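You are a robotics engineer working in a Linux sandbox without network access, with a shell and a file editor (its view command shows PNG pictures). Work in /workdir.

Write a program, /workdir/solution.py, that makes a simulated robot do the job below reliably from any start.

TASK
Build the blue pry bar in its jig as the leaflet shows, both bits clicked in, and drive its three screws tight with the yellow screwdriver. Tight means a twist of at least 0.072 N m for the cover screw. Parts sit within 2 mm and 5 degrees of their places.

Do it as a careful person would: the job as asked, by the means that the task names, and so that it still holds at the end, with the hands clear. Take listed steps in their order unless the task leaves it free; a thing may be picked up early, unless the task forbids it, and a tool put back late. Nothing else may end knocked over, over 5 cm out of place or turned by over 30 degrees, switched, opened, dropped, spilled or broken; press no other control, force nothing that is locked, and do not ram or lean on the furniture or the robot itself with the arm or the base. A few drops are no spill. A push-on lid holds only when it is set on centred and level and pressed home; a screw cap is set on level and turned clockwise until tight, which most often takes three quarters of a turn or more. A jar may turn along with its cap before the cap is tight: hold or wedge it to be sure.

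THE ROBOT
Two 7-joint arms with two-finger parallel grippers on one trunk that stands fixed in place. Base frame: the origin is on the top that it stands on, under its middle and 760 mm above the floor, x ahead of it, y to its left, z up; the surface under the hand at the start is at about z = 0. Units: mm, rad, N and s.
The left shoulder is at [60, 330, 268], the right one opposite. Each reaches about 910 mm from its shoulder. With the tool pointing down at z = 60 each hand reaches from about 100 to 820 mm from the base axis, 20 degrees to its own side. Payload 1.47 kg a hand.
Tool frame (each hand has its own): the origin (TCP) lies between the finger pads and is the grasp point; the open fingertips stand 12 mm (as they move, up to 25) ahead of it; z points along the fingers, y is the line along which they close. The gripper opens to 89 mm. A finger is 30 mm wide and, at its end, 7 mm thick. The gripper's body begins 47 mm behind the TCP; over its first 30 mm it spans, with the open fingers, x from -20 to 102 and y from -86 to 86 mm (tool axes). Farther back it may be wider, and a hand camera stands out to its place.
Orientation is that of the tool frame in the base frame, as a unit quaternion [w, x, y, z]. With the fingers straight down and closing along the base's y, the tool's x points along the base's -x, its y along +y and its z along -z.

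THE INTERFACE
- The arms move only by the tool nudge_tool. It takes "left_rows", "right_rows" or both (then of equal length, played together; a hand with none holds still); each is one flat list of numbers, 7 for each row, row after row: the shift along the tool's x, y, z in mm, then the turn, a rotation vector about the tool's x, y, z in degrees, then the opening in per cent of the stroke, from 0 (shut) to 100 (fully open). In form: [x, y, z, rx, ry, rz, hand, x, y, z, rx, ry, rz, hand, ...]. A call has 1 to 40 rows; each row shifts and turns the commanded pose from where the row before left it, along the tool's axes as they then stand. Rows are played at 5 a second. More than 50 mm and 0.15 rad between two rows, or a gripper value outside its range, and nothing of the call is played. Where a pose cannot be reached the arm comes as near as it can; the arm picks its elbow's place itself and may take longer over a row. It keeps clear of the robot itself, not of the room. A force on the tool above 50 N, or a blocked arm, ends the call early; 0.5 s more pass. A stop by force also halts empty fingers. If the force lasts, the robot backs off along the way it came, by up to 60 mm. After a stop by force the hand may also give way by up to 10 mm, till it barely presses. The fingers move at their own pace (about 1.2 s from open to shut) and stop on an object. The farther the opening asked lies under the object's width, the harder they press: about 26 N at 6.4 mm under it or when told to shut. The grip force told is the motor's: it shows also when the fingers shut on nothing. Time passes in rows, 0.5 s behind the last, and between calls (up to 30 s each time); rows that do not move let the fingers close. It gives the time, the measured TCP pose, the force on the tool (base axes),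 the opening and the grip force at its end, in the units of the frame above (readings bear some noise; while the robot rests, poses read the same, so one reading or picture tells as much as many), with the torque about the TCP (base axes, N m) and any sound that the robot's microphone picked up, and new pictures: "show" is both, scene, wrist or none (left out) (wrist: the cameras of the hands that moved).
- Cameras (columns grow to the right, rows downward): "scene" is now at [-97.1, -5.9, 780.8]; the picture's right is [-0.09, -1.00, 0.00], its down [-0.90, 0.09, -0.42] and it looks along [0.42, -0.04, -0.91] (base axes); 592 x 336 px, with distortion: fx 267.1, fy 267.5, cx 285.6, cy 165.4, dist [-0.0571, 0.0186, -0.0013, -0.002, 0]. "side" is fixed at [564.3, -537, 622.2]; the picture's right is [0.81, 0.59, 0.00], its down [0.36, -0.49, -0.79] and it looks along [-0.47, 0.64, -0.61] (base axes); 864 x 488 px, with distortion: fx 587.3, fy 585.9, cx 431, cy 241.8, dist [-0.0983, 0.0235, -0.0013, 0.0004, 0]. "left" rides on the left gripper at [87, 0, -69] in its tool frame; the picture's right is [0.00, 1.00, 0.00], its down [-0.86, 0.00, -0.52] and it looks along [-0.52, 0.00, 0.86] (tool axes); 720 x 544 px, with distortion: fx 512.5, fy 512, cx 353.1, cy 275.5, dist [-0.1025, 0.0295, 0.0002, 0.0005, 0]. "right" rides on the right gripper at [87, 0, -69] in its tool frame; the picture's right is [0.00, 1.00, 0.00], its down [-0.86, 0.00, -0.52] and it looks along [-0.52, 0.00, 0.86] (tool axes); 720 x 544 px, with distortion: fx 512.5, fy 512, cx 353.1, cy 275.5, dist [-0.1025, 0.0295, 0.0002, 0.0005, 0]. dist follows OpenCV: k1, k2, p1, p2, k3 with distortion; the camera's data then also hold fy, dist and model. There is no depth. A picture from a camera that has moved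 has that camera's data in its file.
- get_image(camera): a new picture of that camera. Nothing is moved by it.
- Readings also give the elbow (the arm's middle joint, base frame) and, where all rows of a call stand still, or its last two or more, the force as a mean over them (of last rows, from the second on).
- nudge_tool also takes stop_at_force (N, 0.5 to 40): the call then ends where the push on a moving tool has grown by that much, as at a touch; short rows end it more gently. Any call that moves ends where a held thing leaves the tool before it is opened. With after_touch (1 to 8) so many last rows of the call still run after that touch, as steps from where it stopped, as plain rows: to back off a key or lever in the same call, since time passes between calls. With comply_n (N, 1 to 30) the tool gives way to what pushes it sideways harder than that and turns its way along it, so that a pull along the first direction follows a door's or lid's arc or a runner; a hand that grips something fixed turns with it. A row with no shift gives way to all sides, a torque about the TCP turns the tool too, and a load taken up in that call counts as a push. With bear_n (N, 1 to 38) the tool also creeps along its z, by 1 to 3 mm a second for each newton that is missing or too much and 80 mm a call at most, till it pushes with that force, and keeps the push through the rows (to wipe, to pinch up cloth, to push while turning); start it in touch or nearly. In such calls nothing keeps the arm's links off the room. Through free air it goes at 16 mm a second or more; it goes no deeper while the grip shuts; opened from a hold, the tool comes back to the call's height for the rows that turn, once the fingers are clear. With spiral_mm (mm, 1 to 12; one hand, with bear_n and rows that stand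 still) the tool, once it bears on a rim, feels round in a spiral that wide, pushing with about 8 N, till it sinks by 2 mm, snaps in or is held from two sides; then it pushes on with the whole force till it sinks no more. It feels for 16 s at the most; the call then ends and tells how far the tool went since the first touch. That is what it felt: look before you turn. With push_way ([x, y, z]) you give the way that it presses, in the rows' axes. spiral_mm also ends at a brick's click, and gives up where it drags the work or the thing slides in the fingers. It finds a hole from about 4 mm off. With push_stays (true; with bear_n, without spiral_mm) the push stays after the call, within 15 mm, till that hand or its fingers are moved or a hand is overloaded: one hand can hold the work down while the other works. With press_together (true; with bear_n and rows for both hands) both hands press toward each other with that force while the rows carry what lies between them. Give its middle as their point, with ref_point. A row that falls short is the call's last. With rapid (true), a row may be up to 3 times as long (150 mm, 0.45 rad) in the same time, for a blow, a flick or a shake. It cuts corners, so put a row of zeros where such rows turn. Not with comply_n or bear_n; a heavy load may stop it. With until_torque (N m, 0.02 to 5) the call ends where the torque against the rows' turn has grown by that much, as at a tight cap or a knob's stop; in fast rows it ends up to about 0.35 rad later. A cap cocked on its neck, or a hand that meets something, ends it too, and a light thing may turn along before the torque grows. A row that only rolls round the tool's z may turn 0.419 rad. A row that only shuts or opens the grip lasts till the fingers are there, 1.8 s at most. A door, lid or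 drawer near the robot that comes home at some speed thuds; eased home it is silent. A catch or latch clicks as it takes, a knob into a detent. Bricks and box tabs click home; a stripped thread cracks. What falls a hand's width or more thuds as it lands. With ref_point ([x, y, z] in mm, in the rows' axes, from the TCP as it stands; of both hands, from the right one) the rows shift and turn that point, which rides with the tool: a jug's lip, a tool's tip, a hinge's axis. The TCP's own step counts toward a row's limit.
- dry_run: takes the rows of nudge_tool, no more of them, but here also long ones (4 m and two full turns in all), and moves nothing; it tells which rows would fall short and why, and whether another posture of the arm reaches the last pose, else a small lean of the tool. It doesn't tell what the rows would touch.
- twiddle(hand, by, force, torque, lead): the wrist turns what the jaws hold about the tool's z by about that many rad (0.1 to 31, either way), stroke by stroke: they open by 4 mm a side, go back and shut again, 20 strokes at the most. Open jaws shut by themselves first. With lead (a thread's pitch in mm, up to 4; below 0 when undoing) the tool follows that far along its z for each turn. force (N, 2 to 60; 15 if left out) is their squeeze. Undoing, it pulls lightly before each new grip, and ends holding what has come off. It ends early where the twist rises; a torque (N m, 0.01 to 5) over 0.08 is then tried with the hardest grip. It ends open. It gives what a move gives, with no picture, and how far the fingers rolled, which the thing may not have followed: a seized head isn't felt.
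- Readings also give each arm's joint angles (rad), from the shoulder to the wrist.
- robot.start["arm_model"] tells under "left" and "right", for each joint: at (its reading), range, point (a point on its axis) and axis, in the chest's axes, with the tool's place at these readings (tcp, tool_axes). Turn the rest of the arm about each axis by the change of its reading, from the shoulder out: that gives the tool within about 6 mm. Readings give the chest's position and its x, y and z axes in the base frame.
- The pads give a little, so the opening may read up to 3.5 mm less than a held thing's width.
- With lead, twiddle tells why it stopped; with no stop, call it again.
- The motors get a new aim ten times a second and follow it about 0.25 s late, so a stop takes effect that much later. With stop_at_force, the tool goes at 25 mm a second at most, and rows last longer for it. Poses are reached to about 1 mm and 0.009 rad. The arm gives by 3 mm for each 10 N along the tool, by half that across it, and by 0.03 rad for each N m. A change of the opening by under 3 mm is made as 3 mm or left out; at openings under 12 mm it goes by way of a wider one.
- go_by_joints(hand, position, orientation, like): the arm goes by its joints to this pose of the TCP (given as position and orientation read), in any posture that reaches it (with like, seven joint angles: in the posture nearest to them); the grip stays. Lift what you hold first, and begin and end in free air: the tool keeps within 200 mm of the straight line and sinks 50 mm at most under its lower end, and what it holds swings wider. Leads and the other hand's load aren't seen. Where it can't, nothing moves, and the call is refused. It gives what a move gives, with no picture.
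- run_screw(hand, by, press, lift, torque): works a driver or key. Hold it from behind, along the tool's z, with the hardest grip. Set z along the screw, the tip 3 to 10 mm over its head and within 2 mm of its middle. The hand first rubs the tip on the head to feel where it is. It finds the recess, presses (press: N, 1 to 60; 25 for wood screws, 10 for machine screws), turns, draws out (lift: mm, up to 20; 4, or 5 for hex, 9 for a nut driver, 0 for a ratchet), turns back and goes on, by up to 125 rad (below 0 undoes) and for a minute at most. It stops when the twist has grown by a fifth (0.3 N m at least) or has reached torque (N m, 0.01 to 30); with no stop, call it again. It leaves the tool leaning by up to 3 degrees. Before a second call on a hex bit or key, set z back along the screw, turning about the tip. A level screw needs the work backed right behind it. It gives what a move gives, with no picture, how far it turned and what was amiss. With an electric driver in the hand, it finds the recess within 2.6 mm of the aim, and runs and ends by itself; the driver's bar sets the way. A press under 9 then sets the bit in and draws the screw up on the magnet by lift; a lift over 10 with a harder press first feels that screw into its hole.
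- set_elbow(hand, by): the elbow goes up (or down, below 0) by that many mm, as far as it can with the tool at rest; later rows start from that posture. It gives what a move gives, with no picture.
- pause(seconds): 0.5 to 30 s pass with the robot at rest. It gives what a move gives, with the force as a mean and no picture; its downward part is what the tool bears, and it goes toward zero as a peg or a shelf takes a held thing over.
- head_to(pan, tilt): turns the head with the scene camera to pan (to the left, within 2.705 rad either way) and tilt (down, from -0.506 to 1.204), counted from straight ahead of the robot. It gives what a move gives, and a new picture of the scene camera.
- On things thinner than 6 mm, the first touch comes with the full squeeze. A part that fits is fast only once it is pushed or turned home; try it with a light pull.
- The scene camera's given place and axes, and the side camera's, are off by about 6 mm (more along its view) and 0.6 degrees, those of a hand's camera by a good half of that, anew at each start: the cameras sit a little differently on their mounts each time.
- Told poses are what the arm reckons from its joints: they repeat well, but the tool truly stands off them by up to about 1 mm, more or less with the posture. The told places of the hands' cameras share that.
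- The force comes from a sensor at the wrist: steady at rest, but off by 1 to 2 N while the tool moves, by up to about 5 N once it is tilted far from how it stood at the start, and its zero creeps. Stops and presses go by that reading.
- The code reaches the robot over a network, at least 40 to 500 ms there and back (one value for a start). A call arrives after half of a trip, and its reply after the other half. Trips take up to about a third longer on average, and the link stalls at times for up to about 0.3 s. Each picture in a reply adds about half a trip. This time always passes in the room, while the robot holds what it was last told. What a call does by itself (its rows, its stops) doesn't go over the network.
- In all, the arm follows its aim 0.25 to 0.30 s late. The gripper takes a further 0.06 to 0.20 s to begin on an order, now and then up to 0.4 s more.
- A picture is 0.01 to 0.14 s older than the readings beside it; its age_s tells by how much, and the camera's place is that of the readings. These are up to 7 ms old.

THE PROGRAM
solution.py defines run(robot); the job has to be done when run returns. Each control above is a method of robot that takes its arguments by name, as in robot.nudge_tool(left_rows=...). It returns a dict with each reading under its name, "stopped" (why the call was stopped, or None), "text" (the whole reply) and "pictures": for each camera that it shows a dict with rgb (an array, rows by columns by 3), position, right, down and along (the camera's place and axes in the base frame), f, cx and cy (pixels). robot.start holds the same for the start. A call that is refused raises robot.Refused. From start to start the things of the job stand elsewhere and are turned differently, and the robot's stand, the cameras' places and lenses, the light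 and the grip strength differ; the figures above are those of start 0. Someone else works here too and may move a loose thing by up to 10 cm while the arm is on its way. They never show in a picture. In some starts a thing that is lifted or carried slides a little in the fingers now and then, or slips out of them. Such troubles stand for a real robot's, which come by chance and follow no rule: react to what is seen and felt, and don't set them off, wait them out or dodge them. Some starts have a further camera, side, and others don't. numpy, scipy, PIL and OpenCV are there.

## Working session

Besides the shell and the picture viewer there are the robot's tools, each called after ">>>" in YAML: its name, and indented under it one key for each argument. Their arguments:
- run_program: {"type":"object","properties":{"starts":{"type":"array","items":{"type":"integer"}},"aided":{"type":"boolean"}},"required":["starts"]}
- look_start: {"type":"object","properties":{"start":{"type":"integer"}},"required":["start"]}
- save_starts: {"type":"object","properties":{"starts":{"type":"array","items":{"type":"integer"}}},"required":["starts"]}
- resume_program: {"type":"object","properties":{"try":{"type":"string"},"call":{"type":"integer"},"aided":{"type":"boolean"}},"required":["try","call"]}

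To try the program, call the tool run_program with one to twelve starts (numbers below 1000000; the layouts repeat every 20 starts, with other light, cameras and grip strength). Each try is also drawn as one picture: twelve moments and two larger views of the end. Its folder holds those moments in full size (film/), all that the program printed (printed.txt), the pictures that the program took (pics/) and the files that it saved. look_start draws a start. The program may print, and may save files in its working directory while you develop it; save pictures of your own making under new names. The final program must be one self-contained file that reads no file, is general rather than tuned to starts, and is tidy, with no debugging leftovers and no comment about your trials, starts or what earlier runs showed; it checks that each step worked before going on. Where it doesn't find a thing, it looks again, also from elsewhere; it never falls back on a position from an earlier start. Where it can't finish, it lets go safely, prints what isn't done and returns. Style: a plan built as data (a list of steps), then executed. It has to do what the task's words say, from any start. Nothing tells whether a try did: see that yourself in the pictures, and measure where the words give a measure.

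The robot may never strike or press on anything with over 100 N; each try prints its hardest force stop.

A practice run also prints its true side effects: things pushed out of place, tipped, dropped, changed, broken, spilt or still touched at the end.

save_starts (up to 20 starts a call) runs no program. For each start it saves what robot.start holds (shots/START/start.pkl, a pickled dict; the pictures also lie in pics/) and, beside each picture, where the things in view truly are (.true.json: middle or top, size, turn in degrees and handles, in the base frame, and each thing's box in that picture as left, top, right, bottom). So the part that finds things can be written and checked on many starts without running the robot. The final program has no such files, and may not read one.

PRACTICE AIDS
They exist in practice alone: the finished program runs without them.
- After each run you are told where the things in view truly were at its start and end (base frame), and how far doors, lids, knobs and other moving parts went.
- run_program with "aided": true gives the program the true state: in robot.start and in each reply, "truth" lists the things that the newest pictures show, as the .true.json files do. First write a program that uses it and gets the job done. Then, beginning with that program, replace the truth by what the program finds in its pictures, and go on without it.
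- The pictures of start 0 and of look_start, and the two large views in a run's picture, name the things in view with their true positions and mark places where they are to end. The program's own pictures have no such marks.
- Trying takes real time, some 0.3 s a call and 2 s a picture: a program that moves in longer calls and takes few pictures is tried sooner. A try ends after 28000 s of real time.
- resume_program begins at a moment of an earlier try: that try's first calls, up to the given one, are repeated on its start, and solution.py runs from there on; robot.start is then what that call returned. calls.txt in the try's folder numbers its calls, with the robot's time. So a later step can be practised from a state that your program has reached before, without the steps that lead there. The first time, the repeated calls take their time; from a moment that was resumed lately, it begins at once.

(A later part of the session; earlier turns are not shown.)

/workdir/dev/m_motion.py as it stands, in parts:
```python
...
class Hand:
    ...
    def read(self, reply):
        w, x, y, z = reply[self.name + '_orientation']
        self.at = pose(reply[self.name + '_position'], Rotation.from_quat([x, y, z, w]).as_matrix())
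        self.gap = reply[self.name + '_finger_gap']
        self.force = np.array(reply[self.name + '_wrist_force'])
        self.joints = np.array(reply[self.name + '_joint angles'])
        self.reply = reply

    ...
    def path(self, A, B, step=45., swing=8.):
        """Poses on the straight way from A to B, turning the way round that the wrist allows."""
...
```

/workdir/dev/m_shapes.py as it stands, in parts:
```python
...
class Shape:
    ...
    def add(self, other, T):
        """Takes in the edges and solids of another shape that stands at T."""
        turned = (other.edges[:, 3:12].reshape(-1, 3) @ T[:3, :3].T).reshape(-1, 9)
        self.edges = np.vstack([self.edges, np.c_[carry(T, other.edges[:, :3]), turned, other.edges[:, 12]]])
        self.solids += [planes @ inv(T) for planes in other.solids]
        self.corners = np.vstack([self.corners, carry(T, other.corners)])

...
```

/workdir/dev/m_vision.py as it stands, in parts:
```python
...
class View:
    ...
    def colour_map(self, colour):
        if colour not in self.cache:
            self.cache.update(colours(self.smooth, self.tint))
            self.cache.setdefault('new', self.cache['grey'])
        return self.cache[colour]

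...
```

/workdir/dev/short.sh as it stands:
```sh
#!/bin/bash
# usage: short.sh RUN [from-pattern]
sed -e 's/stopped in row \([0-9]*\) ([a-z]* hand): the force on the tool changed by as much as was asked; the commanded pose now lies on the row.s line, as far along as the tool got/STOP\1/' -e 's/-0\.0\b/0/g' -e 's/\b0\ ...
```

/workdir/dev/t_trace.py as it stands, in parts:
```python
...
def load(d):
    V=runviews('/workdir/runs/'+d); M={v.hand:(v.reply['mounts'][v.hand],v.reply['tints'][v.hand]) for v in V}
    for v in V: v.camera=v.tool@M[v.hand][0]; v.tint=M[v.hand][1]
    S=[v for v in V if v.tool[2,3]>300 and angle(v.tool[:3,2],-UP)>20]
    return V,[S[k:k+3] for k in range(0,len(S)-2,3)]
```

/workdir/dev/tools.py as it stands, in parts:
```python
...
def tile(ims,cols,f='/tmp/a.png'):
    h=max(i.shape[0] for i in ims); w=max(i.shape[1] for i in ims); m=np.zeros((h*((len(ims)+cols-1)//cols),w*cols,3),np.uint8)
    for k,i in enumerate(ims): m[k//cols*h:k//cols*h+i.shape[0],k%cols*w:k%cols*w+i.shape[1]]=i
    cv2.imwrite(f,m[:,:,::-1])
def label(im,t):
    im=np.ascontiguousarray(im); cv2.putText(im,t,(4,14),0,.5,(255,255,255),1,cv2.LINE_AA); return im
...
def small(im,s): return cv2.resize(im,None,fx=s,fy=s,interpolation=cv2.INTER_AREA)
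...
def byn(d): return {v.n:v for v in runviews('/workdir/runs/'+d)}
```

```bash
cd /workdir && dev/short.sh 033_start136 . 200 | head -70
```

```text
#0 == step 0 ('left',) cpu 1
#9 calibrated left 0.80 [-2.7 -0.8 0.1|0 0 0.1]
#9 leaflet 382.00
#9 == step 1 ('right',) cpu 1
#18 calibrated right 0.95 [-0.6 0.9 -3.0|0 -0.1 -0.2]
#18 leaflet 380.00
#18 == step 2 note_bench cpu 2
#18 == step 3 find_jig cpu 2
#18 jig 1.75 [192.0 -171.6 0.7|0.9 -0.3 126.4] 0.30 [309.5 -51.7 0|0.3 -0.1 -84.8]
#18 == step 4 make_room cpu 4
#18 == step 5 ('back plate',) cpu 4
#18 back plate survey 1.30 [246.8 173.2 15.3|0.1 -0.4 -86.6] 0.71 [333.3 176.3 6.1|0 -0.1 93.4] 0.55 [247.1 169.7 8.0|-0.1 -0.1 93.4] 0.50 [246.6 149.3 43.7|-0.1 0.3 -86.3]
#23   hand left 93.43 49.86
#24   first 0.21 [242.2 250.2 14.1|0.1 0.4 93.9] 0.19 [241.5 236.0 9.1|0 0 93.8]
#24 TROUBLE the back plate is not where it was
#31 jig 0.55 [194.6 -169.8 0.8|1.4 -0.1 127.1] 0.55 [192.9 -169.8 2.5|0.3 -0.4 127.1]
#40 back plate survey 1.35 [247.2 173.8 15.0|0 -0.3 -87.1] 0.83 [247.4 168.3 15.9|0 0 92.9] 0.77 [331.1 174.1 11.7|-0.1 -0.1 93.5] 0.34 [239.4 -444.6 -5.9|0 0 9.0]
#45   hand left -86.45 20.01
#46   first 0.29 [239.7 191.3 -2.3|0 -0.3 93.6] 0.28 [251.9 166.2 26.6|0 -0.3 93.6]
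#46 TROUBLE the back plate is not where it was
#53 jig 0.55 [196.7 -172.8 -8.1|0.1 0 129.2] 0.55 [194.0 -169.2 2.0|1.1 -0.2 127.0]
#55   jig 0.75 [192.4 -170.8 0.9|0 0 127.1]
#55   placed 0.09 0.19 [-0.4 0.3 3.7|0 -0.1 -0.1] [-0.4 0.3 3.7|0 -0.1 -0.1]
#55 back plate rummaged 0.17 [306.1 -433.0 19.7|119.2 9.9 -176.3] 0.16 [299.4 -426.5 30.9|120.6 19.8 -170.8] 0.15 [307.2 -436.3 13.9|119.2 1.5 179.2] 0.15 [307.7 -437.4 12.0|118.7 1.1 179.1]
#55   grip 249 right 28.24 [318.3 -430.5 30.8|-180.0 0 -176.3] 14.24 12 6.24 False
#64   close 0.14 [228.0 -421.5 26.9|97.5 7.9 -1.6] 0.13 [228.8 -420.7 16.0|97.9 3.8 -2.1] 0.11 [279.3 -431.0 11.9|80.1 1.9 173.7]
#64 TROUBLE the back plate is not in sight
#71 jig 1.78 [191.9 -171.1 0.6|0.9 -0.3 126.4] 0.96 [192.2 -171.7 0.1|0.6 0 126.5]
#71 back plate survey 1.30 [246.9 173.5 15.3|0 -0.3 -86.6] 0.68 [333.1 176.6 6.7|-0.1 0 93.4] 0.48 [326.2 163.5 33.8|0.2 0 93.7] 0.41 [328.2 175.0 24.4|-0.1 -0.4 -86.7]
#76   hand left 93.41 49.78
#77   first 0.22 [243.1 251.5 17.6|0 -0.1 93.8] 0.19 [241.7 236.8 9.8|0 0 93.8]
#77 TROUBLE the back plate is not where it was
#84 jig 0.55 [194.8 -176.6 -8.3|0 0 126.8] 0.55 [194.4 -169.0 1.8|1.3 -0.2 126.9]
#86   jig 0.68 [192.3 -170.8 1.0|0 0 127.1]
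#86   placed 0.08 0.19 [-0.2 0.3 3.7|0 0 -0.1] [-0.2 0.3 3.7|0 0 -0.1]
#86 back plate rummaged 0.18 [306.6 -436.4 14.0|121.7 4.7 -178.7] 0.15 [300.5 -427.0 29.5|122.5 16.7 -170.8] 0.15 [302.0 -426.1 31.0|122.9 19.1 -169.1] 0.15 [302.5 -426.5 30.3|123.5 20.2 -168.4]
#86   grip 229 right 28.87 [286.3 -434.2 25.7|180.0 0 178.6] 14.80 12 2.73 False
#95   close 0.14 [239.8 -420.9 10.6|99.7 0.3 -2.9] 0.12 [305.2 -432.6 10.7|86.8 1.3 174.2] 0.11 [229.3 -419.3 19.9|96.2 4.9 -5.3]
#95 TROUBLE the back plate is not in sight
#102 jig 1.80 [191.7 -171.6 -0.2|0.7 -0.3 126.5] 0.97 [191.7 -171.7 0|0.7 -0.3 126.5]
#102 back plate survey 1.12 [246.8 173.9 15.2|0 -0.3 -86.7] 0.78 [331.3 179.4 11.8|0 -0.1 -86.6] 0.72 [244.2 153.7 42.9|-0.2 -0.2 -86.6] 0.60 [331.9 173.9 10.3|-0.1 -0.2 93.4]
#107   hand left 93.39 59.23
#108   first 0.24 [242.1 251.6 13.8|0.1 0.5 93.9] 0.17 [238.4 232.7 -3.0|0 0.1 93.8]
#108 TROUBLE the back plate is not where it was
#115 jig 0.55 [193.6 -172.6 -4.3|2.1 1.0 127.6] 0.55 [193.4 -171.4 2.0|0.1 -0.3 126.9]
#117   jig 0.69 [192.7 -170.6 0.8|0 0.1 127.0]
#117   placed 0.11 0.19 [0.3 -0.2 -0.5|0 -0.1 -0.6] [0.3 -0.2 -0.5|0 -0.1 -0.6]
#117 back plate rummaged 0.16 [308.8 -424.9 28.8|123.8 -12.2 168.1] 0.14 [301.3 -416.5 40.8|127.7 22.9 -167.2] 0.14 [307.9 -438.4 12.7|124.4 3.4 -178.8] 0.14 [309.4 -426.5 26.7|121.4 -10.1 169.6]
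#117   grip 317 right 28.24 [313.4 -412.1 51.4|-180.0 0 -167.2] 16.61 12 10.59 False
#126   close 0.14 [235.9 -420.0 15.9|97.8 -3.0 -4.3] 0.11 [229.1 -418.5 14.9|103.3 4.4 -6.1] 0.10 [290.8 -425.6 14.7|-96.0 -1.8 172.2]
#126 TROUBLE the back plate is not in sight
#133 jig 1.80 [192.2 -171.3 -1.2|0.2 -0.4 126.5] 0.95 [192.0 -171.4 0.5|0.9 -0.4 126.4]
#133 back plate survey 1.24 [246.9 172.4 16.9|-0.1 -0.7 -86.7] 0.54 [245.4 167.0 34.4|0 -0.2 93.5] 0.50 [244.8 147.2 44.5|-0.1 0.2 -86.3] 0.48 [330.6 172.7 15.4|0 0.5 93.3]
#138   hand left 93.34 50.51
#139   first 0.23 [242.4 250.7 15.3|0 -0.1 93.8] 0.20 [241.4 236.3 9.2|0.1 0 93.8]
#139 TROUBLE the back plate is not where it was
#139 == step 6 recover cpu 143
#146 jig 0.55 [196.7 -170.5 -0.1|0 0.1 127.2] 0.55 [194.2 -169.3 1.6|1.2 -0.3 127.0]
#146 == step 7 clear_hands cpu 145
```

View /workdir/runs/033_start136/film.png

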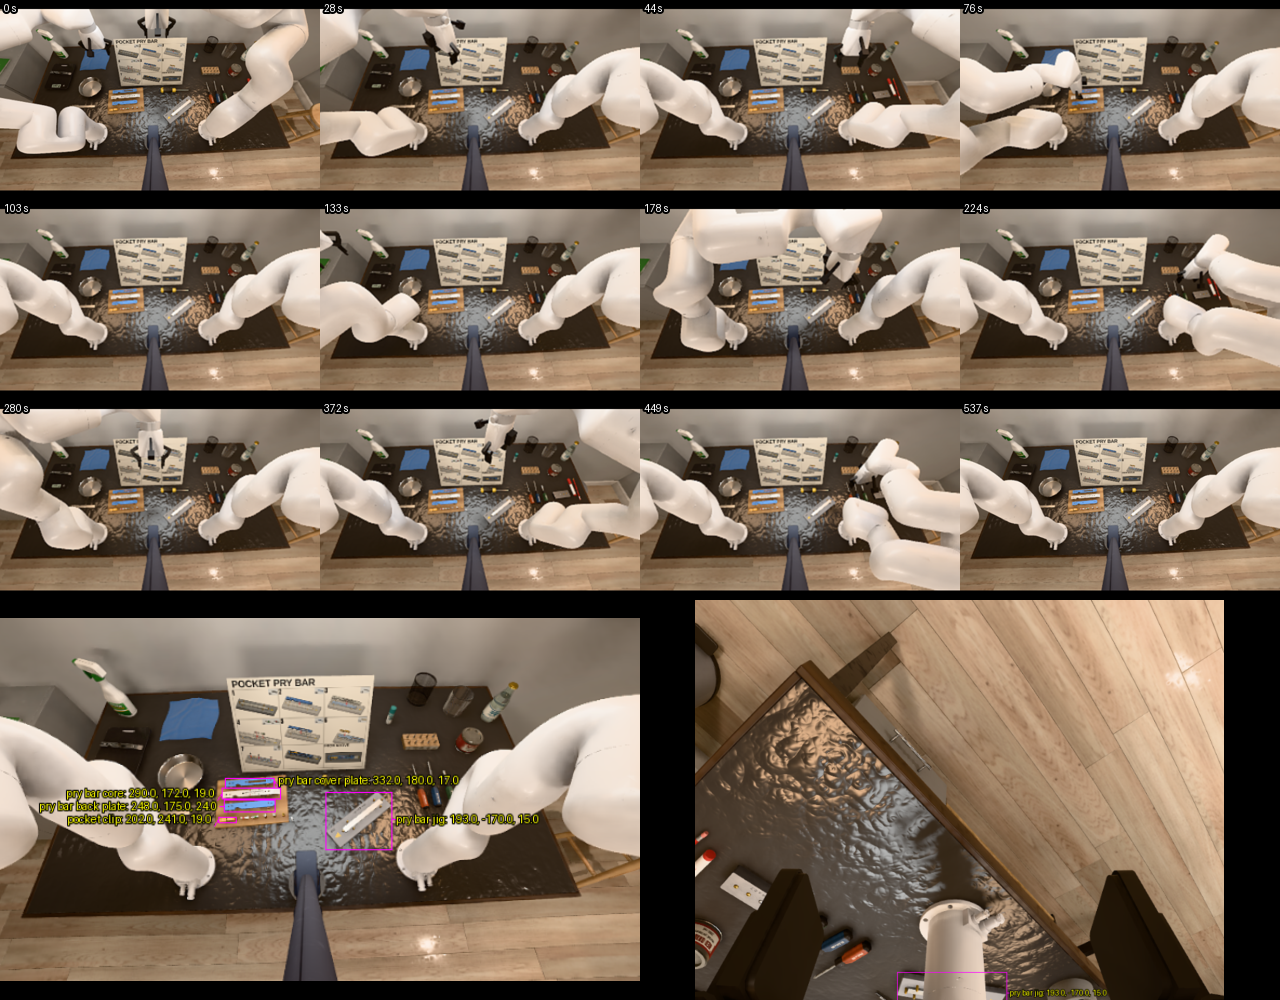

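```bash
cd /workdir && cat > /tmp/t1.py <<'E'
exec(open('/workdir/dev/tools.py').read())
V=byn('033_start136')
print(sorted(V))
for n in (9,18,24): print(n,V[n].hand,V[n].tint, V[n].reply['tints'])
ims=[]
for n in (7,8,16,24):
    v=V[n]; v.tint=V[24].reply['tints'][v.hand]
    ims.append(small(v.rgb,.6)); 
for n in (7,8,16,24):
    v=V[n]
    ims.append(small(np.uint8(255*np.dstack([v.colour_map('wood'),v.colour_map('grey'),v.colour_map('blue')])),.6))
tile(ims,4)
E
OMP_NUM_THREADS=1 timeout 100 python3 /tmp/t1.py
```

```text
[7, 8, 9, 16, 17, 18, 24, 29, 30, 31, 38, 39, 40, 46, 51, 52, 53, 54, 55, 62, 63, 64, 69, 70, 71, 77, 82, 83, 84, 85, 86, 93, 94, 95, 100, 101, 102, 108, 113, 114, 115, 116, 117, 124, 125, 126, 131, 132, 133, 139, 144, 145, 146]
9 left None {'left': None, 'right': None}
18 right None {'left': array([0.0559567 , 0.06620316], dtype=float32), 'right': None}
24 left [0.0559567  0.06620316] {'left': array([0.0559567 , 0.06620316], dtype=float32), 'right': array([0.07447952, 0.11754255], dtype=float32)}
```

View /tmp/a.png

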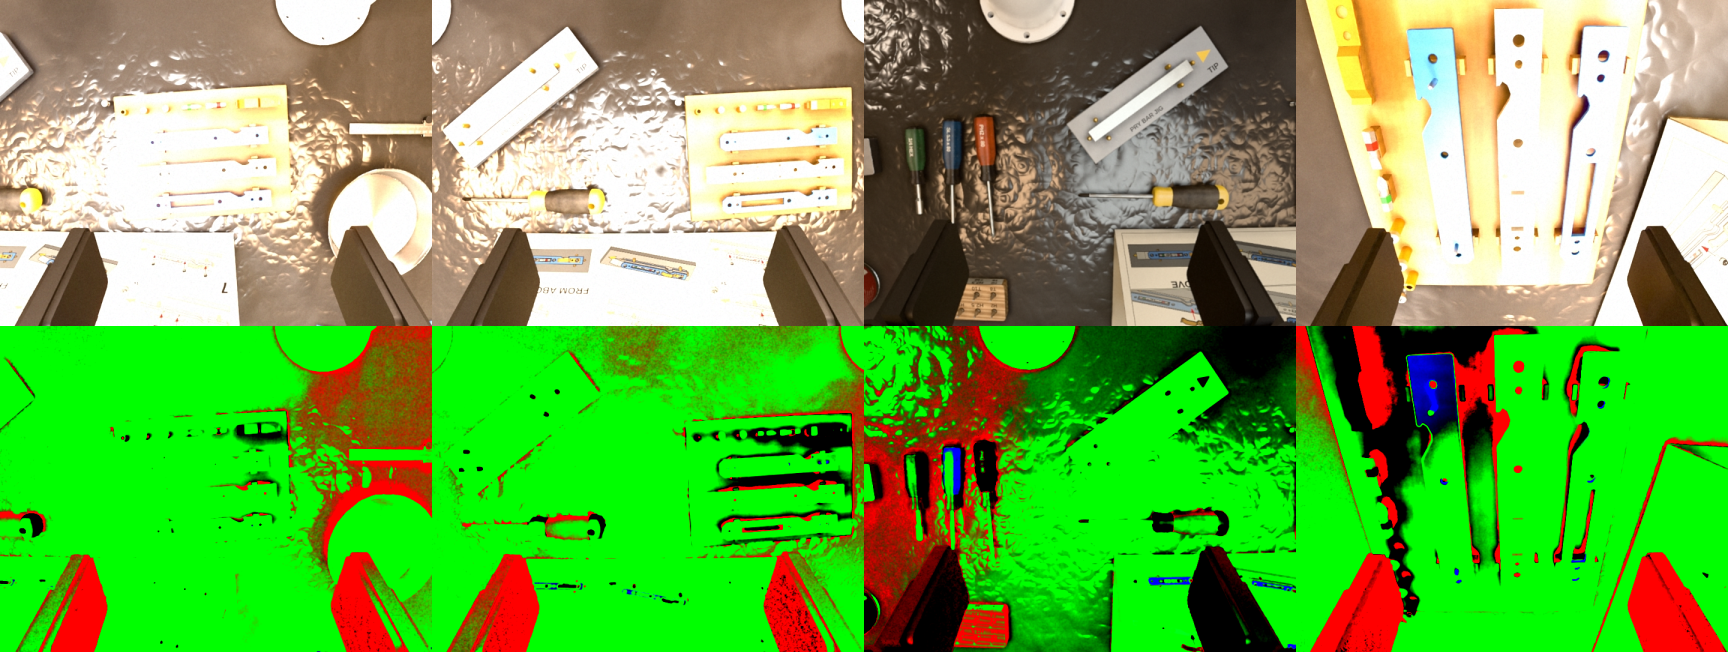

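```bash
cd /workdir && cat > /tmp/t2.py <<'E'
import pickle,glob,cv2,numpy as np,os
seen=set()
for d in sorted(glob.glob('/workdir/runs/0[0-9][0-9]_*')):
    s=d.split('start')[1]
    if s in seen: continue
    out={}
    for f in sorted(glob.glob(d+'/v*.pkl'))[:8]:
        r=pickle.load(open(f,'rb'))
        for c,p in r['pictures'].items():
            if c in('left','right') and r[c+'_position'][2]>300:
                im=cv2.imdecode(p['rgb'],1); out.setdefault(c,[]).append((np.percentile(im.mean(2),30),(im.min(2)>245).mean(),(im.max(2)>250).mean()))
    if len(out)==2:
        seen.add(s); print(os.path.basename(d),*['%s p30 %3.0f white %.2f clip %.2f |'%(c[0],*np.mean(out[c][:3],0)) for c in('left','right')])
print()
for s in range(20):
    st=pickle.load(open('/workdir/shots/%d/start.pkl'%s,'rb'))
    print(s,*['%s mean %3.0f med %3.0f p90 %3.0f|'%(c[0],p['rgb'].mean(),np.median(p['rgb']),np.percentile(p['rgb'],90)) for c,p in st['pictures'].items()])
E
OMP_NUM_THREADS=1 timeout 300 python3 /tmp/t2.py; ls runs/033_start136/pics | head -8; cat runs/033_start136/pics/*left.json | head -40
```

```text
006_start0 l p30 114 white 0.00 clip 0.04 | r p30  80 white 0.00 clip 0.00 |
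006_start1 l p30 102 white 0.00 clip 0.17 | r p30 133 white 0.00 clip 0.19 |
007_start2 l p30  35 white 0.00 clip 0.00 | r p30  43 white 0.00 clip 0.01 |
007_start3 l p30  34 white 0.00 clip 0.01 | r p30  33 white 0.00 clip 0.00 |
007_start4 l p30  32 white 0.00 clip 0.03 | r p30  34 white 0.00 clip 0.00 |
007_start5 l p30  41 white 0.01 clip 0.04 | r p30  38 white 0.00 clip 0.01 |
007_start6 l p30  52 white 0.01 clip 0.06 | r p30  50 white 0.00 clip 0.00 |
007_start7 l p30  36 white 0.00 clip 0.02 | r p30  31 white 0.00 clip 0.00 |
007_start8 l p30  47 white 0.00 clip 0.06 | r p30  45 white 0.00 clip 0.03 |
007_start9 l p30  44 white 0.01 clip 0.06 | r p30  41 white 0.00 clip 0.02 |
008_start30 l p30  47 white 0.00 clip 0.03 | r p30  54 white 0.00 clip 0.04 |
008_start31 l p30  40 white 0.01 clip 0.02 | r p30  43 white 0.00 clip 0.01 |
008_start32 l p30  45 white 0.00 clip 0.04 | r p30  42 white 0.00 clip 0.00 |
008_start33 l p30  40 white 0.00 clip 0.02 | r p30  34 white 0.00 clip 0.00 |
008_start34 l p30  49 white 0.02 clip 0.06 | r p30  50 white 0.01 clip 0.08 |
008_start35 l p30  40 white 0.00 clip 0.00 | r p30  40 white 0.00 clip 0.00 |
008_start36 l p30  27 white 0.00 clip 0.00 | r p30  30 white 0.00 clip 0.00 |
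008_start37 l p30  46 white 0.01 clip 0.06 | r p30  51 white 0.01 clip 0.05 |
008_start38 l p30  49 white 0.01 clip 0.06 | r p30  45 white 0.00 clip 0.00 |
008_start39 l p30  19 white 0.00 clip 0.00 | r p30  18 white 0.00 clip 0.00 |
015_start13 l p30  39 white 0.01 clip 0.03 | r p30  38 white 0.00 clip 0.01 |
025_start44 l p30  43 white 0.00 clip 0.02 | r p30  44 white 0.00 clip 0.01 |
027_start64 l p30  47 white 0.00 clip 0.02 | r p30  51 white 0.00 clip 0.02 |
028_start84 l p30  39 white 0.00 clip 0.02 | r p30  41 white 0.00 clip 0.00 |
029_start101 l p30  34 white 0.01 clip 0.01 | r p30  33 white 0.00 clip 0.00 |
029_start104 l p30  48 white 0.01 clip 0.05 | r p30  51 white 0.00 clip 0.03 |
029_start110 l p30  36 white 0.00 clip 0.00 | r p30  44 white 0.02 clip 0.04 |
029_start113 l p30  37 white 0.00 clip 0.00 | r p30  41 white 0.00 clip 0.01 |
032_start120 l p30  40 white 0.00 clip 0.00 | r p30  43 white 0.00 clip 0.00 |
032_start121 l p30  42 white 0.01 clip 0.04 | r p30  43 white 0.00 clip 0.02 |
032_start122 l p30  38 white 0.00 clip 0.01 | r p30  39 white 0.00 clip 0.00 |
032_start123 l p30  35 white 0.00 clip 0.01 | r p30  32 white 0.00 clip 0.00 |
032_start124 l p30  43 white 0.00 clip 0.00 | r p30  58 white 0.00 clip 0.08 |
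032_start125 l p30  44 white 0.00 clip 0.02 | r p30  48 white 0.00 clip 0.01 |
032_start126 l p30  43 white 0.00 clip 0.01 | r p30  38 white 0.00 clip 0.00 |
032_start127 l p30  49 white 0.01 clip 0.04 | r p30  48 white 0.01 clip 0.03 |
032_start128 l p30  42 white 0.00 clip 0.00 | r p30  48 white 0.01 clip 0.04 |
032_start129 l p30  38 white 0.00 clip 0.00 | r p30  41 white 0.00 clip 0.00 |
032_start130 l p30  33 white 0.00 clip 0.00 | r p30  35 white 0.00 clip 0.02 |
032_start131 l p30  33 white 0.00 clip 0.01 | r p30  33 white 0.00 clip 0.00 |
033_start132 l p30  39 white 0.00 clip 0.01 | r p30  43 white 0.00 clip 0.02 |
033_start133 l p30  38 white 0.01 clip 0.02 | r p30  39 white 0.00 clip 0.01 |
033_start134 l p30  43 white 0.00 clip 0.01 | r p30  47 white 0.00 clip 0.01 |
033_start135 l p30  44 white 0.00 clip 0.02 | r p30  37 white 0.00 clip 0.00 |
033_start136 l p30 126 white 0.28 clip 0.42 | r p30  51 white 0.00 clip 0.01 |
033_start137 l p30  42 white 0.01 clip 0.02 | r p30  41 white 0.00 clip 0.01 |

0 s mean 127 med 135 p90 219| r mean 130 med 143 p90 208| l mean  95 med  67 p90 196| s mean  87 med  69 p90 182|
1 s mean 162 med 165 p90 254| r mean 135 med 119 p90 248| l mean 117 med 112 p90 214| s mean 141 med 144 p90 239|
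2 s mean 127 med 126 p90 222| r mean 118 med 130 p90 204| l mean  91 med  88 p90 171| s mean 108 med 108 p90 197|
3 s mean 104 med 103 p90 186| r mean 115 med 134 p90 162| l mean  65 med  47 p90 130| s mean 127 med 132 p90 211|
4 s mean 113 med 110 p90 202| r mean  92 med  91 p90 175| l mean 124 med 136 p90 203| s mean 111 med 116 p90 208|
5 s mean 128 med 126 p90 216| r mean 107 med 107 p90 197| l mean 100 med  81 p90 202| s mean 110 med 110 p90 195|
6 s mean 142 med 153 p90 222| r mean 128 med 123 p90 233| l mean 125 med 122 p90 219| s mean 130 med 144 p90 228|
7 s mean  97 med 100 p90 170| r mean 107 med 126 p90 160| l mean  70 med  52 p90 141| s mean 104 med 106 p90 173|
8 s mean 113 med 105 p90 207| r mean 120 med 131 p90 206| l mean 125 med 120 p90 236| s mean  95 med  68 p90 209|
9 s mean 110 med 106 p90 205| r mean 128 med 144 p90 190| l mean 103 med  82 p90 202| s mean 119 med 126 p90 199|
10 s mean 121 med 124 p90 207| r mean 103 med  80 p90 195| l mean 119 med 129 p90 199| s mean 125 med 130 p90 203|
11 s mean 140 med 140 p90 238| r mean 111 med 106 p90 207| l mean 117 med 111 p90 220| s mean 114 med 107 p90 216|
12 s mean 134 med 139 p90 229| r mean 108 med 114 p90 202| l mean 129 med 140 p90 221| s mean 151 med 156 p90 254|
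13 s mean 125 med 127 p90 212| r mean 112 med 120 p90 193| l mean  98 med  83 p90 200| s mean 127 med 132 p90 215|
14 s mean 111 med 111 p90 209| r mean 124 med 136 p90 212| l mean 114 med 109 p90 215| s mean  83 med  38 p90 226|
15 s mean 139 med 142 p90 233| r mean 139 med 158 p90 201| l mean 100 med  80 p90 185| s mean 102 med 100 p90 187|
16 s mean 119 med 125 p90 199| r mean 165 med 188 p90 234| l mean  93 med  76 p90 190| s mean 139 med 125 p90 253|
17 s mean 115 med 117 p90 204| r mean 109 med 116 p90 195| l mean 115 med 112 p90 207| s mean 124 med 125 p90 226|
18 s mean 130 med 128 p90 235| r mean 101 med  93 p90 193| l mean 137 med 159 p90 216| s mean 124 med 122 p90 201|
19 s mean  96 med  96 p90 180| r mean 109 med 120 p90 166| l mean  66 med  41 p90 152| s mean 123 med 129 p90 254|
000_left.json
000_left.png
000_right.json
000_right.png
000_scene.json
000_scene.png
000_side.json
000_side.png
{"position": [366.1, 281.8, 313.7], "right": [-0.0001, 1.0, -0.0011], "down": [0.8559, 0.0007, 0.5173], "along": [0.5173, -0.0008, -0.8559], "f": 512.5, "cx": 353.1, "cy": 275.5, "fy": 512.0, "dist": [-0.1025, 0.0295, 0.0002, 0.0005, 0], "model": "radial", "age_s": 0.084}{"position": [240.0, 186.0, 419.2], "right": [-0.003, 1.0, -0.0017], "down": [0.9942, 0.0032, 0.1074], "along": [0.1074, -0.0013, -0.9942], "f": 512.5, "cx": 353.1, "cy": 275.5, "fy": 512.0, "dist": [-0.1025, 0.0295, 0.0002, 0.0005, 0], "model": "radial", "age_s": 0.114}{"position": [238.7, 0.4, 418.8], "right": [-0.0021, 1.0, -0.0008], "down": [0.9942, 0.0021, 0.1073], "along": [0.1073, -0.0005, -0.9942], "f": 512.5, "cx": 353.1, "cy": 275.5, "fy": 512.0, "dist": [-0.1025, 0.0295, 0.0002, 0.0005, 0], "model": "radial", "age_s": 0.102}{"position": [239.6, -184.1, 419.5], "right": [-0.0021, 1.0, -0.0007],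 "down": [0.9943, 0.0022, 0.1071], "along": [0.1071, -0.0004, -0.9943], "f": 512.5, "cx": 353.1, "cy": 275.5, "fy": 512.0, "dist": [-0.1025, 0.0295, 0.0002, 0.0005, 0], "model": "radial", "age_s": 0.094}{"position": [279.9, 272.7, 175.0], "right": [0.9982, 0.0611, 0.0024], "down": [0.0511, -0.8551, 0.5159], "along": [0.0336, -0.5148, -0.8566], "f": 512.5, "cx": 353.1, "cy": 275.5, "fy": 512.0, "dist": [-0.1025, 0.0295, 0.0002, 0.0005, 0], "model": "radial", "age_s": 0.087}{"position": [209.4, 235.5, 419.8], "right": [-0.0016, 1.0, 0.0004], "down": [0.9942, 0.0016, 0.1073], "along": [0.1073, 0.0006, -0.9942], "f": 512.5, "cx": 353.1, "cy": 275.5, "fy": 512.0, "dist": [-0.1025, 0.0295, 0.0002, 0.0005, 0], "model": "radial", "age_s": 0.1}{"position": [209.7, 49.9, 419.5], "right": [-0.0014, 1.0, 0.0011], "down": [0.9943, 0.0013, 0.1069], "along": [0.1069, 0.0013, -0.9943], "f": 512.5, "cx": 353.1, "cy": 275.5, "fy": 512.0, "dist": [-0.1025, 0.0295, 0.0002, 0.0005, 0], "model": "radial", "age_s": 0.115}{"position": [209.2, -134.3, 420.2], "right": [-0.001, 1.0, 0.0011], "down": [0.9943, 0.0008, 0.1067], "along": [0.1067, 0.0013, -0.9943], "f": 512.5, "cx": 353.1, "cy": 275.5, "fy": 512.0, "dist": [-0.1025, 0.0295, 0.0002, 0.0005, 0], "model": "radial", "age_s": 0.107}{"position": [296.0, 76.2, 174.8], "right": [-0.9979, -0.0657, 0.0], "down": [-0.0562, 0.8546, 0.5162], "along": [-0.0339, 0.5151, -0.8564], "f": 512.5, "cx": 353.1, "cy": 275.5, "fy": 512.0, "dist": [-0.1025, 0.0295, 0.0002, 0.0005, 0], "model": "radial", "age_s": 0.102}{"position": [219.9, 159.9, 419.7], "right": [-0.0011, 1.0, -0.0015], "down": [0.9943, 0.0012, 0.1063], "along": [0.1063, -0.0014, -0.9943], "f": 512.5, "cx": 353.1, "cy": 275.5, "fy": 512.0, "dist": [-0.1025, 0.0295, 0.0002, 0.0005, 0], "model":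 "radial", "age_s": 0.103}{"position": [220.7, -25.0, 419.3], "right": [-0.0006, 1.0, -0.0008], "down": [0.9944, 0.0007, 0.1058], "along": [0.1058, -0.0008, -0.9944], "f": 512.5, "cx": 353.1, "cy": 275.5, "fy": 512.0, "dist": [-0.1025, 0.0295, 0.0002, 0.0005, 0], "model": "radial", "age_s": 0.094}{"position": [220.1, -209.2, 419.7], "right": [-0.001, 1.0, -0.0008], "down": [0.9944, 0.0012, 0.1053], "along": [0.1053, -0.0006, -0.9944], "f": 512.5, "cx": 353.1, "cy": 275.5, "fy": 512.0, "dist": [-0.1025, 0.0295, 0.0002, 0.0005, 0], "model": "radial", "age_s": 0.109}{"position": [114.5, -144.0, 165.4], "right": [0.7731, 0.6344, -0.0024], "down": [0.5445, -0.6616, 0.5156], "along": [0.3255, -0.3998, -0.8569], "f": 512.5, "cx": 353.1, "cy": 275.5, "fy": 512.0, "dist": [-0.1025, 0.0295, 0.0002, 0.0005, 0], "model": "radial", "age_s": 0.098}{"position": [150.4, -115.3, 165.3], "right": [0.7725, 0.635, -0.003], "down": [0.5454, -0.6611, 0.5153], "along": [0.3253, -0.3997, -0.857], "f": 512.5, "cx": 353.1, "cy": 275.5, "fy": 512.0, "dist": [-0.1025, 0.0295, 0.0002, 0.0005, 0], "model": "radial", "age_s": 0.089}{"position": [278.4, 272.6, 175.9], "right": [0.9982, 0.0608, 0.0031], "down": [0.0506, -0.8553, 0.5157], "along": [0.034, -0.5146, -0.8567], "f": 512.5, "cx": 353.1, "cy": 275.5, "fy": 512.0, "dist": [-0.1025, 0.0295, 0.0002, 0.0005, 0], "model": "radial", "age_s": 0.093}{"position": [239.5, 184.8, 419.8], "right": [-0.0024, 1.0, -0.0013], "down": [0.9942, 0.0025, 0.1071], "along": [0.1071, -0.0011, -0.9942], "f": 512.5, "cx": 353.1, "cy": 275.5, "fy": 512.0, "dist": [-0.1025, 0.0295, 0.0002, 0.0005, 0], "model": "radial", "age_s": 0.1}{"position": [239.2, -0.5, 419.3], "right": [-0.0007, 1.0, 0.0016], "down": [0.9944, 0.0005, 0.1055], "along": [0.1055, 0.0017, -0.9944], "f":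 512.5, "cx": 353.1, "cy": 275.5, "fy": 512.0, "dist": [-0.1025, 0.0295, 0.0002, 0.0005, 0], "model": "radial", "age_s": 0.109}{"position": [239.4, -184.7, 420.0], "right": [-0.0003, 1.0, 0.0021], "down": [0.9945, 0.0002, 0.1052], "along": [0.1052, 0.0021, -0.9945], "f": 512.5, "cx": 353.1, "cy": 275.5, "fy": 512.0, "dist": [-0.1025, 0.0295, 0.0002, 0.0005, 0], "model": "radial", "age_s": 0.101}{"position": [113.7, -144.4, 164.6], "right": [0.7988, 0.6016, 0.0036], "down": [0.5139, -0.6854, 0.5158], "along": [0.3128, -0.4101, -0.8567], "f": 512.5, "cx": 353.1, "cy": 275.5, "fy": 512.0, "dist": [-0.1025, 0.0295, 0.0002, 0.0005, 0], "model": "radial", "age_s": 0.089}{"position": [150.0, -117.6, 165.1], "right": [0.7981, 0.6025, 0.0032], "down": [0.5148, -0.6846, 0.5162], "along": [0.3132, -0.4103, -0.8565], "f": 512.5, "cx": 353.1, "cy": 275.5, "fy": 512.0, "dist": [-0.1025, 0.0295, 0.0002, 0.0005, 0], "model": "radial", "age_s": 0.1}{"position": [277.6, 253.2, 174.9], "right": [0.9982, 0.0603, -0.0016], "down": [0.0523, -0.8524, 0.5201], "along": [0.03, -0.5193, -0.8541], "f": 512.5, "cx": 353.1, "cy": 275.5, "fy": 512.0, "dist": [-0.1025, 0.0295, 0.0002, 0.0005, 0], "model": "radial", "age_s": 0.087}{"position": [254.6, 215.7, 419.7], "right": [0.0052, 1.0, 0.0011], "down": [0.9941, -0.0053, 0.1083], "along": [0.1083, 0.0006, -0.9941], "f": 512.5, "cx": 353.1, "cy": 275.5, "fy": 512.0, "dist": [-0.1025, 0.0295, 0.0002, 0.0005, 0], "model": "radial", "age_s": 0.115}{"position": [253.9, 30.3, 419.6], "right": [0.0054, 1.0, 0.0007], "down": [0.9942, -0.0053, 0.1079], "along": [0.1079, 0.0001, -0.9942], "f": 512.5, "cx": 353.1, "cy": 275.5, "fy": 512.0, "dist": [-0.1025, 0.0295, 0.0002, 0.0005, 0], "model": "radial", "age_s": 0.113}{"position": [254.3, -154.0, 419.7], "right":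 [-0.0023, 1.0, -0.0027], "down": [0.9943, 0.0026, 0.1065], "along": [0.1065, -0.0024, -0.9943], "f": 512.5, "cx": 353.1, "cy": 275.5, "fy": 512.0, "dist": [-0.1025, 0.0295, 0.0002, 0.0005, 0], "model": "radial", "age_s": 0.095}{"position": [111.8, -141.5, 166.2], "right": [0.7942, 0.6076, -0.0042], "down": [0.5228, -0.6799, 0.5141], "along": [0.3096, -0.4105, -0.8578], "f": 512.5, "cx": 353.1, "cy": 275.5, "fy": 512.0, "dist": [-0.1025, 0.0295, 0.0002, 0.0005, 0], "model": "radial", "age_s": 0.086}{"position": [147.9, -113.6, 164.6], "right": [0.7914, 0.6112, -0.0013], "down": [0.5235, -0.6767, 0.5177], "along": [0.3156, -0.4104, -0.8555], "f": 512.5, "cx": 353.1, "cy": 275.5, "fy": 512.0, "dist": [-0.1025, 0.0295, 0.0002, 0.0005, 0], "model": "radial", "age_s": 0.091}{"position": [281.0, 272.3, 174.9], "right": [0.9983, 0.0591, -0.0032], "down": [0.0522, -0.8542, 0.5173], "along": [0.0279, -0.5164, -0.8558], "f": 512.5, "cx": 353.1, "cy": 275.5, "fy": 512.0, "dist": [-0.1025, 0.0295, 0.0002, 0.0005, 0], "model": "radial", "age_s": 0.093}{"position": [238.7, 183.9, 419.5], "right": [-0.002, 1.0, 0.0062], "down": [0.994, 0.0013, 0.1093], "along": [0.1093, 0.0064, -0.994], "f": 512.5, "cx": 353.1, "cy": 275.5, "fy": 512.0, "dist": [-0.1025, 0.0295, 0.0002, 0.0005, 0], "model": "radial", "age_s": 0.087}{"position": [238.6, 0.3, 419.7], "right": [-0.0008, 1.0, 0.002], "down": [0.9942, 0.0006, 0.1076], "along": [0.1076, 0.002, -0.9942], "f": 512.5, "cx": 353.1, "cy": 275.5, "fy": 512.0, "dist": [-0.1025, 0.0295, 0.0002, 0.0005, 0], "model": "radial", "age_s": 0.102}{"position": [239.3, -185.2, 418.2], "right": [0.0001, 1.0, 0.0035], "down": [0.9943, -0.0005, 0.1071], "along": [0.1071, 0.0034, -0.9943], "f": 512.5, "cx": 353.1, "cy": 275.5, "fy": 512.0, "dist": [-0.1025, 0.0295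, 0.0002, 0.0005, 0], "model": "radial", "age_s": 0.094}
```

```bash
cd /workdir && cat > /tmp/t3.py <<'E'
exec(open('/workdir/dev/tools.py').read())
ims=[cv2.imread('/workdir/runs/033_start136/pics/000_%s.png'%c)[:,:,::-1] for c in('left','right')]
ims+=[cv2.imread(f)[:,:,::-1] for f in sorted(glob.glob('/workdir/shots/16/pics/*left.png'))[:1]]
V=byn('033_start136')
ims+=[V[n].rgb for n in (46,54,55)]
for n,v in V.items():
    if v.hand=='left': print(n,'%.0f %.2f'%(np.median(v.rgb),(v.rgb.min(2)>245).mean()),end=' | ')
tile([small(np.ascontiguousarray(i),.55) for i in ims],3)
E
OMP_NUM_THREADS=1 timeout 100 python3 /tmp/t3.py
```

```text
7 173 0.29 | 8 194 0.31 | 9 157 0.24 | 24 227 0.27 | 29 160 0.27 | 30 184 0.31 | 31 166 0.26 | 46 227 0.24 | 51 171 0.28 | 52 175 0.28 | 53 143 0.21 | 54 185 0.31 | 55 175 0.29 | 77 221 0.26 | 82 175 0.30 | 83 198 0.32 | 84 168 0.27 | 85 148 0.28 | 86 178 0.30 | 108 224 0.28 | 113 164 0.28 | 114 216 0.34 | 115 190 0.31 | 116 154 0.29 | 117 176 0.30 | 139 211 0.24 | 144 162 0.26 | 145 180 0.28 | 146 166 0.26 | 
```

View /tmp/a.png

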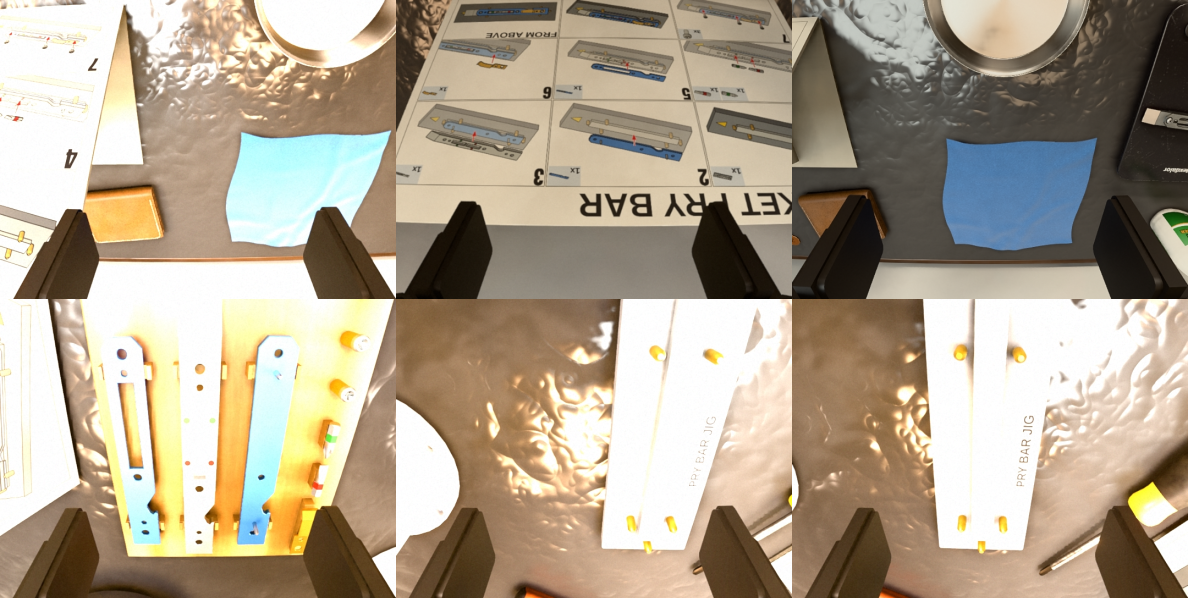

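>>> save_starts:
  starts: [300,301,302,303,304,305,306,307,308,309,310,311,312,313,314,315,316,317,318,319]

```text
shots/300: start.pkl, pics/000_scene.true.json, pics/000_right.true.json, pics/000_left.true.json, pics/000_side.true.json
shots/301: start.pkl, pics/000_scene.true.json, pics/000_right.true.json, pics/000_left.true.json, pics/000_side.true.json
shots/302: start.pkl, pics/000_scene.true.json, pics/000_right.true.json, pics/000_left.true.json, pics/000_side.true.json
shots/303: start.pkl, pics/000_scene.true.json, pics/000_right.true.json, pics/000_left.true.json, pics/000_side.true.json
shots/304: start.pkl, pics/000_scene.true.json, pics/000_right.true.json, pics/000_left.true.json, pics/000_side.true.json
shots/305: start.pkl, pics/000_scene.true.json, pics/000_right.true.json, pics/000_left.true.json, pics/000_side.true.json
shots/306: start.pkl, pics/000_scene.true.json, pics/000_right.true.json, pics/000_left.true.json, pics/000_side.true.json
shots/307: start.pkl, pics/000_scene.true.json, pics/000_right.true.json, pics/000_left.true.json, pics/000_side.true.json
shots/308: start.pkl, pics/000_scene.true.json, pics/000_right.true.json, pics/000_left.true.json, pics/000_side.true.json
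shots/309: start.pkl, pics/000_scene.true.json, pics/000_right.true.json, pics/000_left.true.json, pics/000_side.true.json
shots/310: start.pkl, pics/000_scene.true.json, pics/000_right.true.json, pics/000_left.true.json, pics/000_side.true.json
shots/311: start.pkl, pics/000_scene.true.json, pics/000_right.true.json, pics/000_left.true.json, pics/000_side.true.json
shots/312: start.pkl, pics/000_scene.true.json, pics/000_right.true.json, pics/000_left.true.json, pics/000_side.true.json
shots/313: start.pkl, pics/000_scene.true.json, pics/000_right.true.json, pics/000_left.true.json, pics/000_side.true.json
shots/314: start.pkl, pics/000_scene.true.json, pics/000_right.true.json, pics/000_left.true.json, pics/000_side.true.json
shots/315: start.pkl, pics/000_scene.true.json, pics/000_right.true.json, pics/000_left.true.json, pics/000_side.true.json
shots/316: start.pkl, pics/000_scene.true.json, pics/000_right.true.json, pics/000_left.true.json, pics/000_side.true.json
shots/317: start.pkl, pics/000_scene.true.json, pics/000_right.true.json, pics/000_left.true.json, pics/000_side.true.json
shots/318: start.pkl, pics/000_scene.true.json, pics/000_right.true.json, pics/000_left.true.json, pics/000_side.true.json
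shots/319: start.pkl, pics/000_scene.true.json, pics/000_right.true.json, pics/000_left.true.json, pics/000_side.true.json
```

```bash
cd /workdir && cat > /tmp/t4.py <<'E'
exec(open('/workdir/dev/tools.py').read())
ims=[]
for s in range(300,320):
    st=pickle.load(open('/workdir/shots/%d/start.pkl'%s,'rb'))
    for c in('left','right'):
        ims.append(label(small(st['pictures'][c]['rgb'],.22),'%d%s'%(s,c[0])))
tile(ims,10)
E
OMP_NUM_THREADS=1 timeout 100 python3 /tmp/t4.py
```

```text
(no output)
```

View /tmp/a.png

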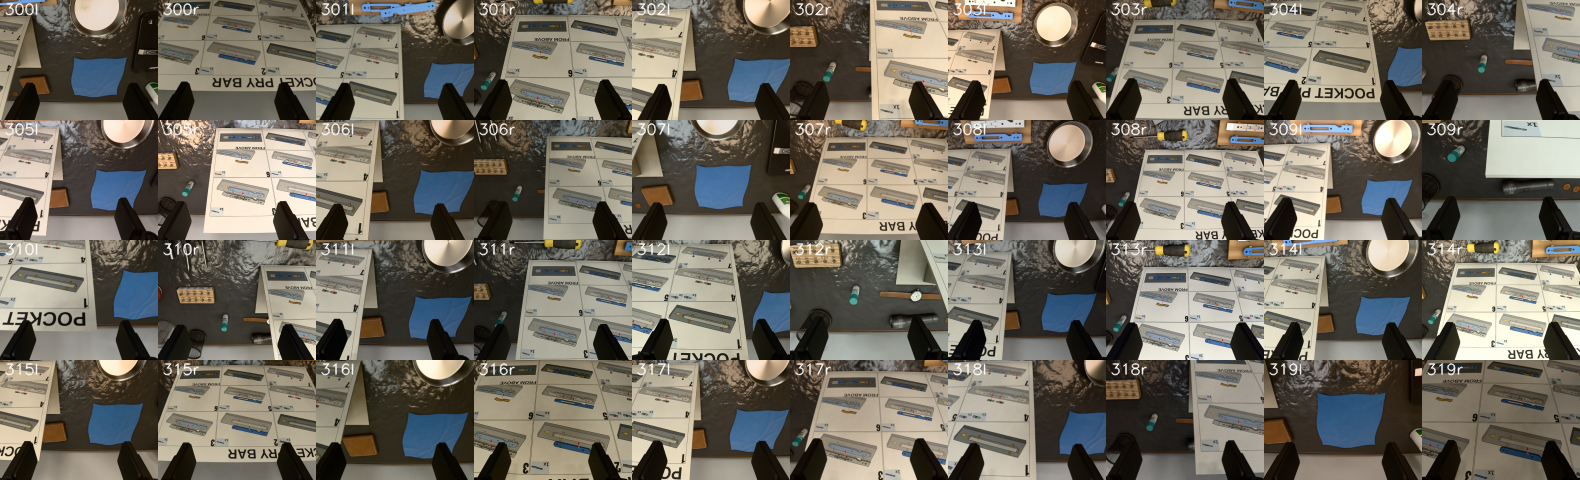

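>>> save_starts:
  starts: [136]

```text
shots/136: start.pkl, pics/000_scene.true.json, pics/000_right.true.json, pics/000_left.true.json, pics/000_side.true.json
```

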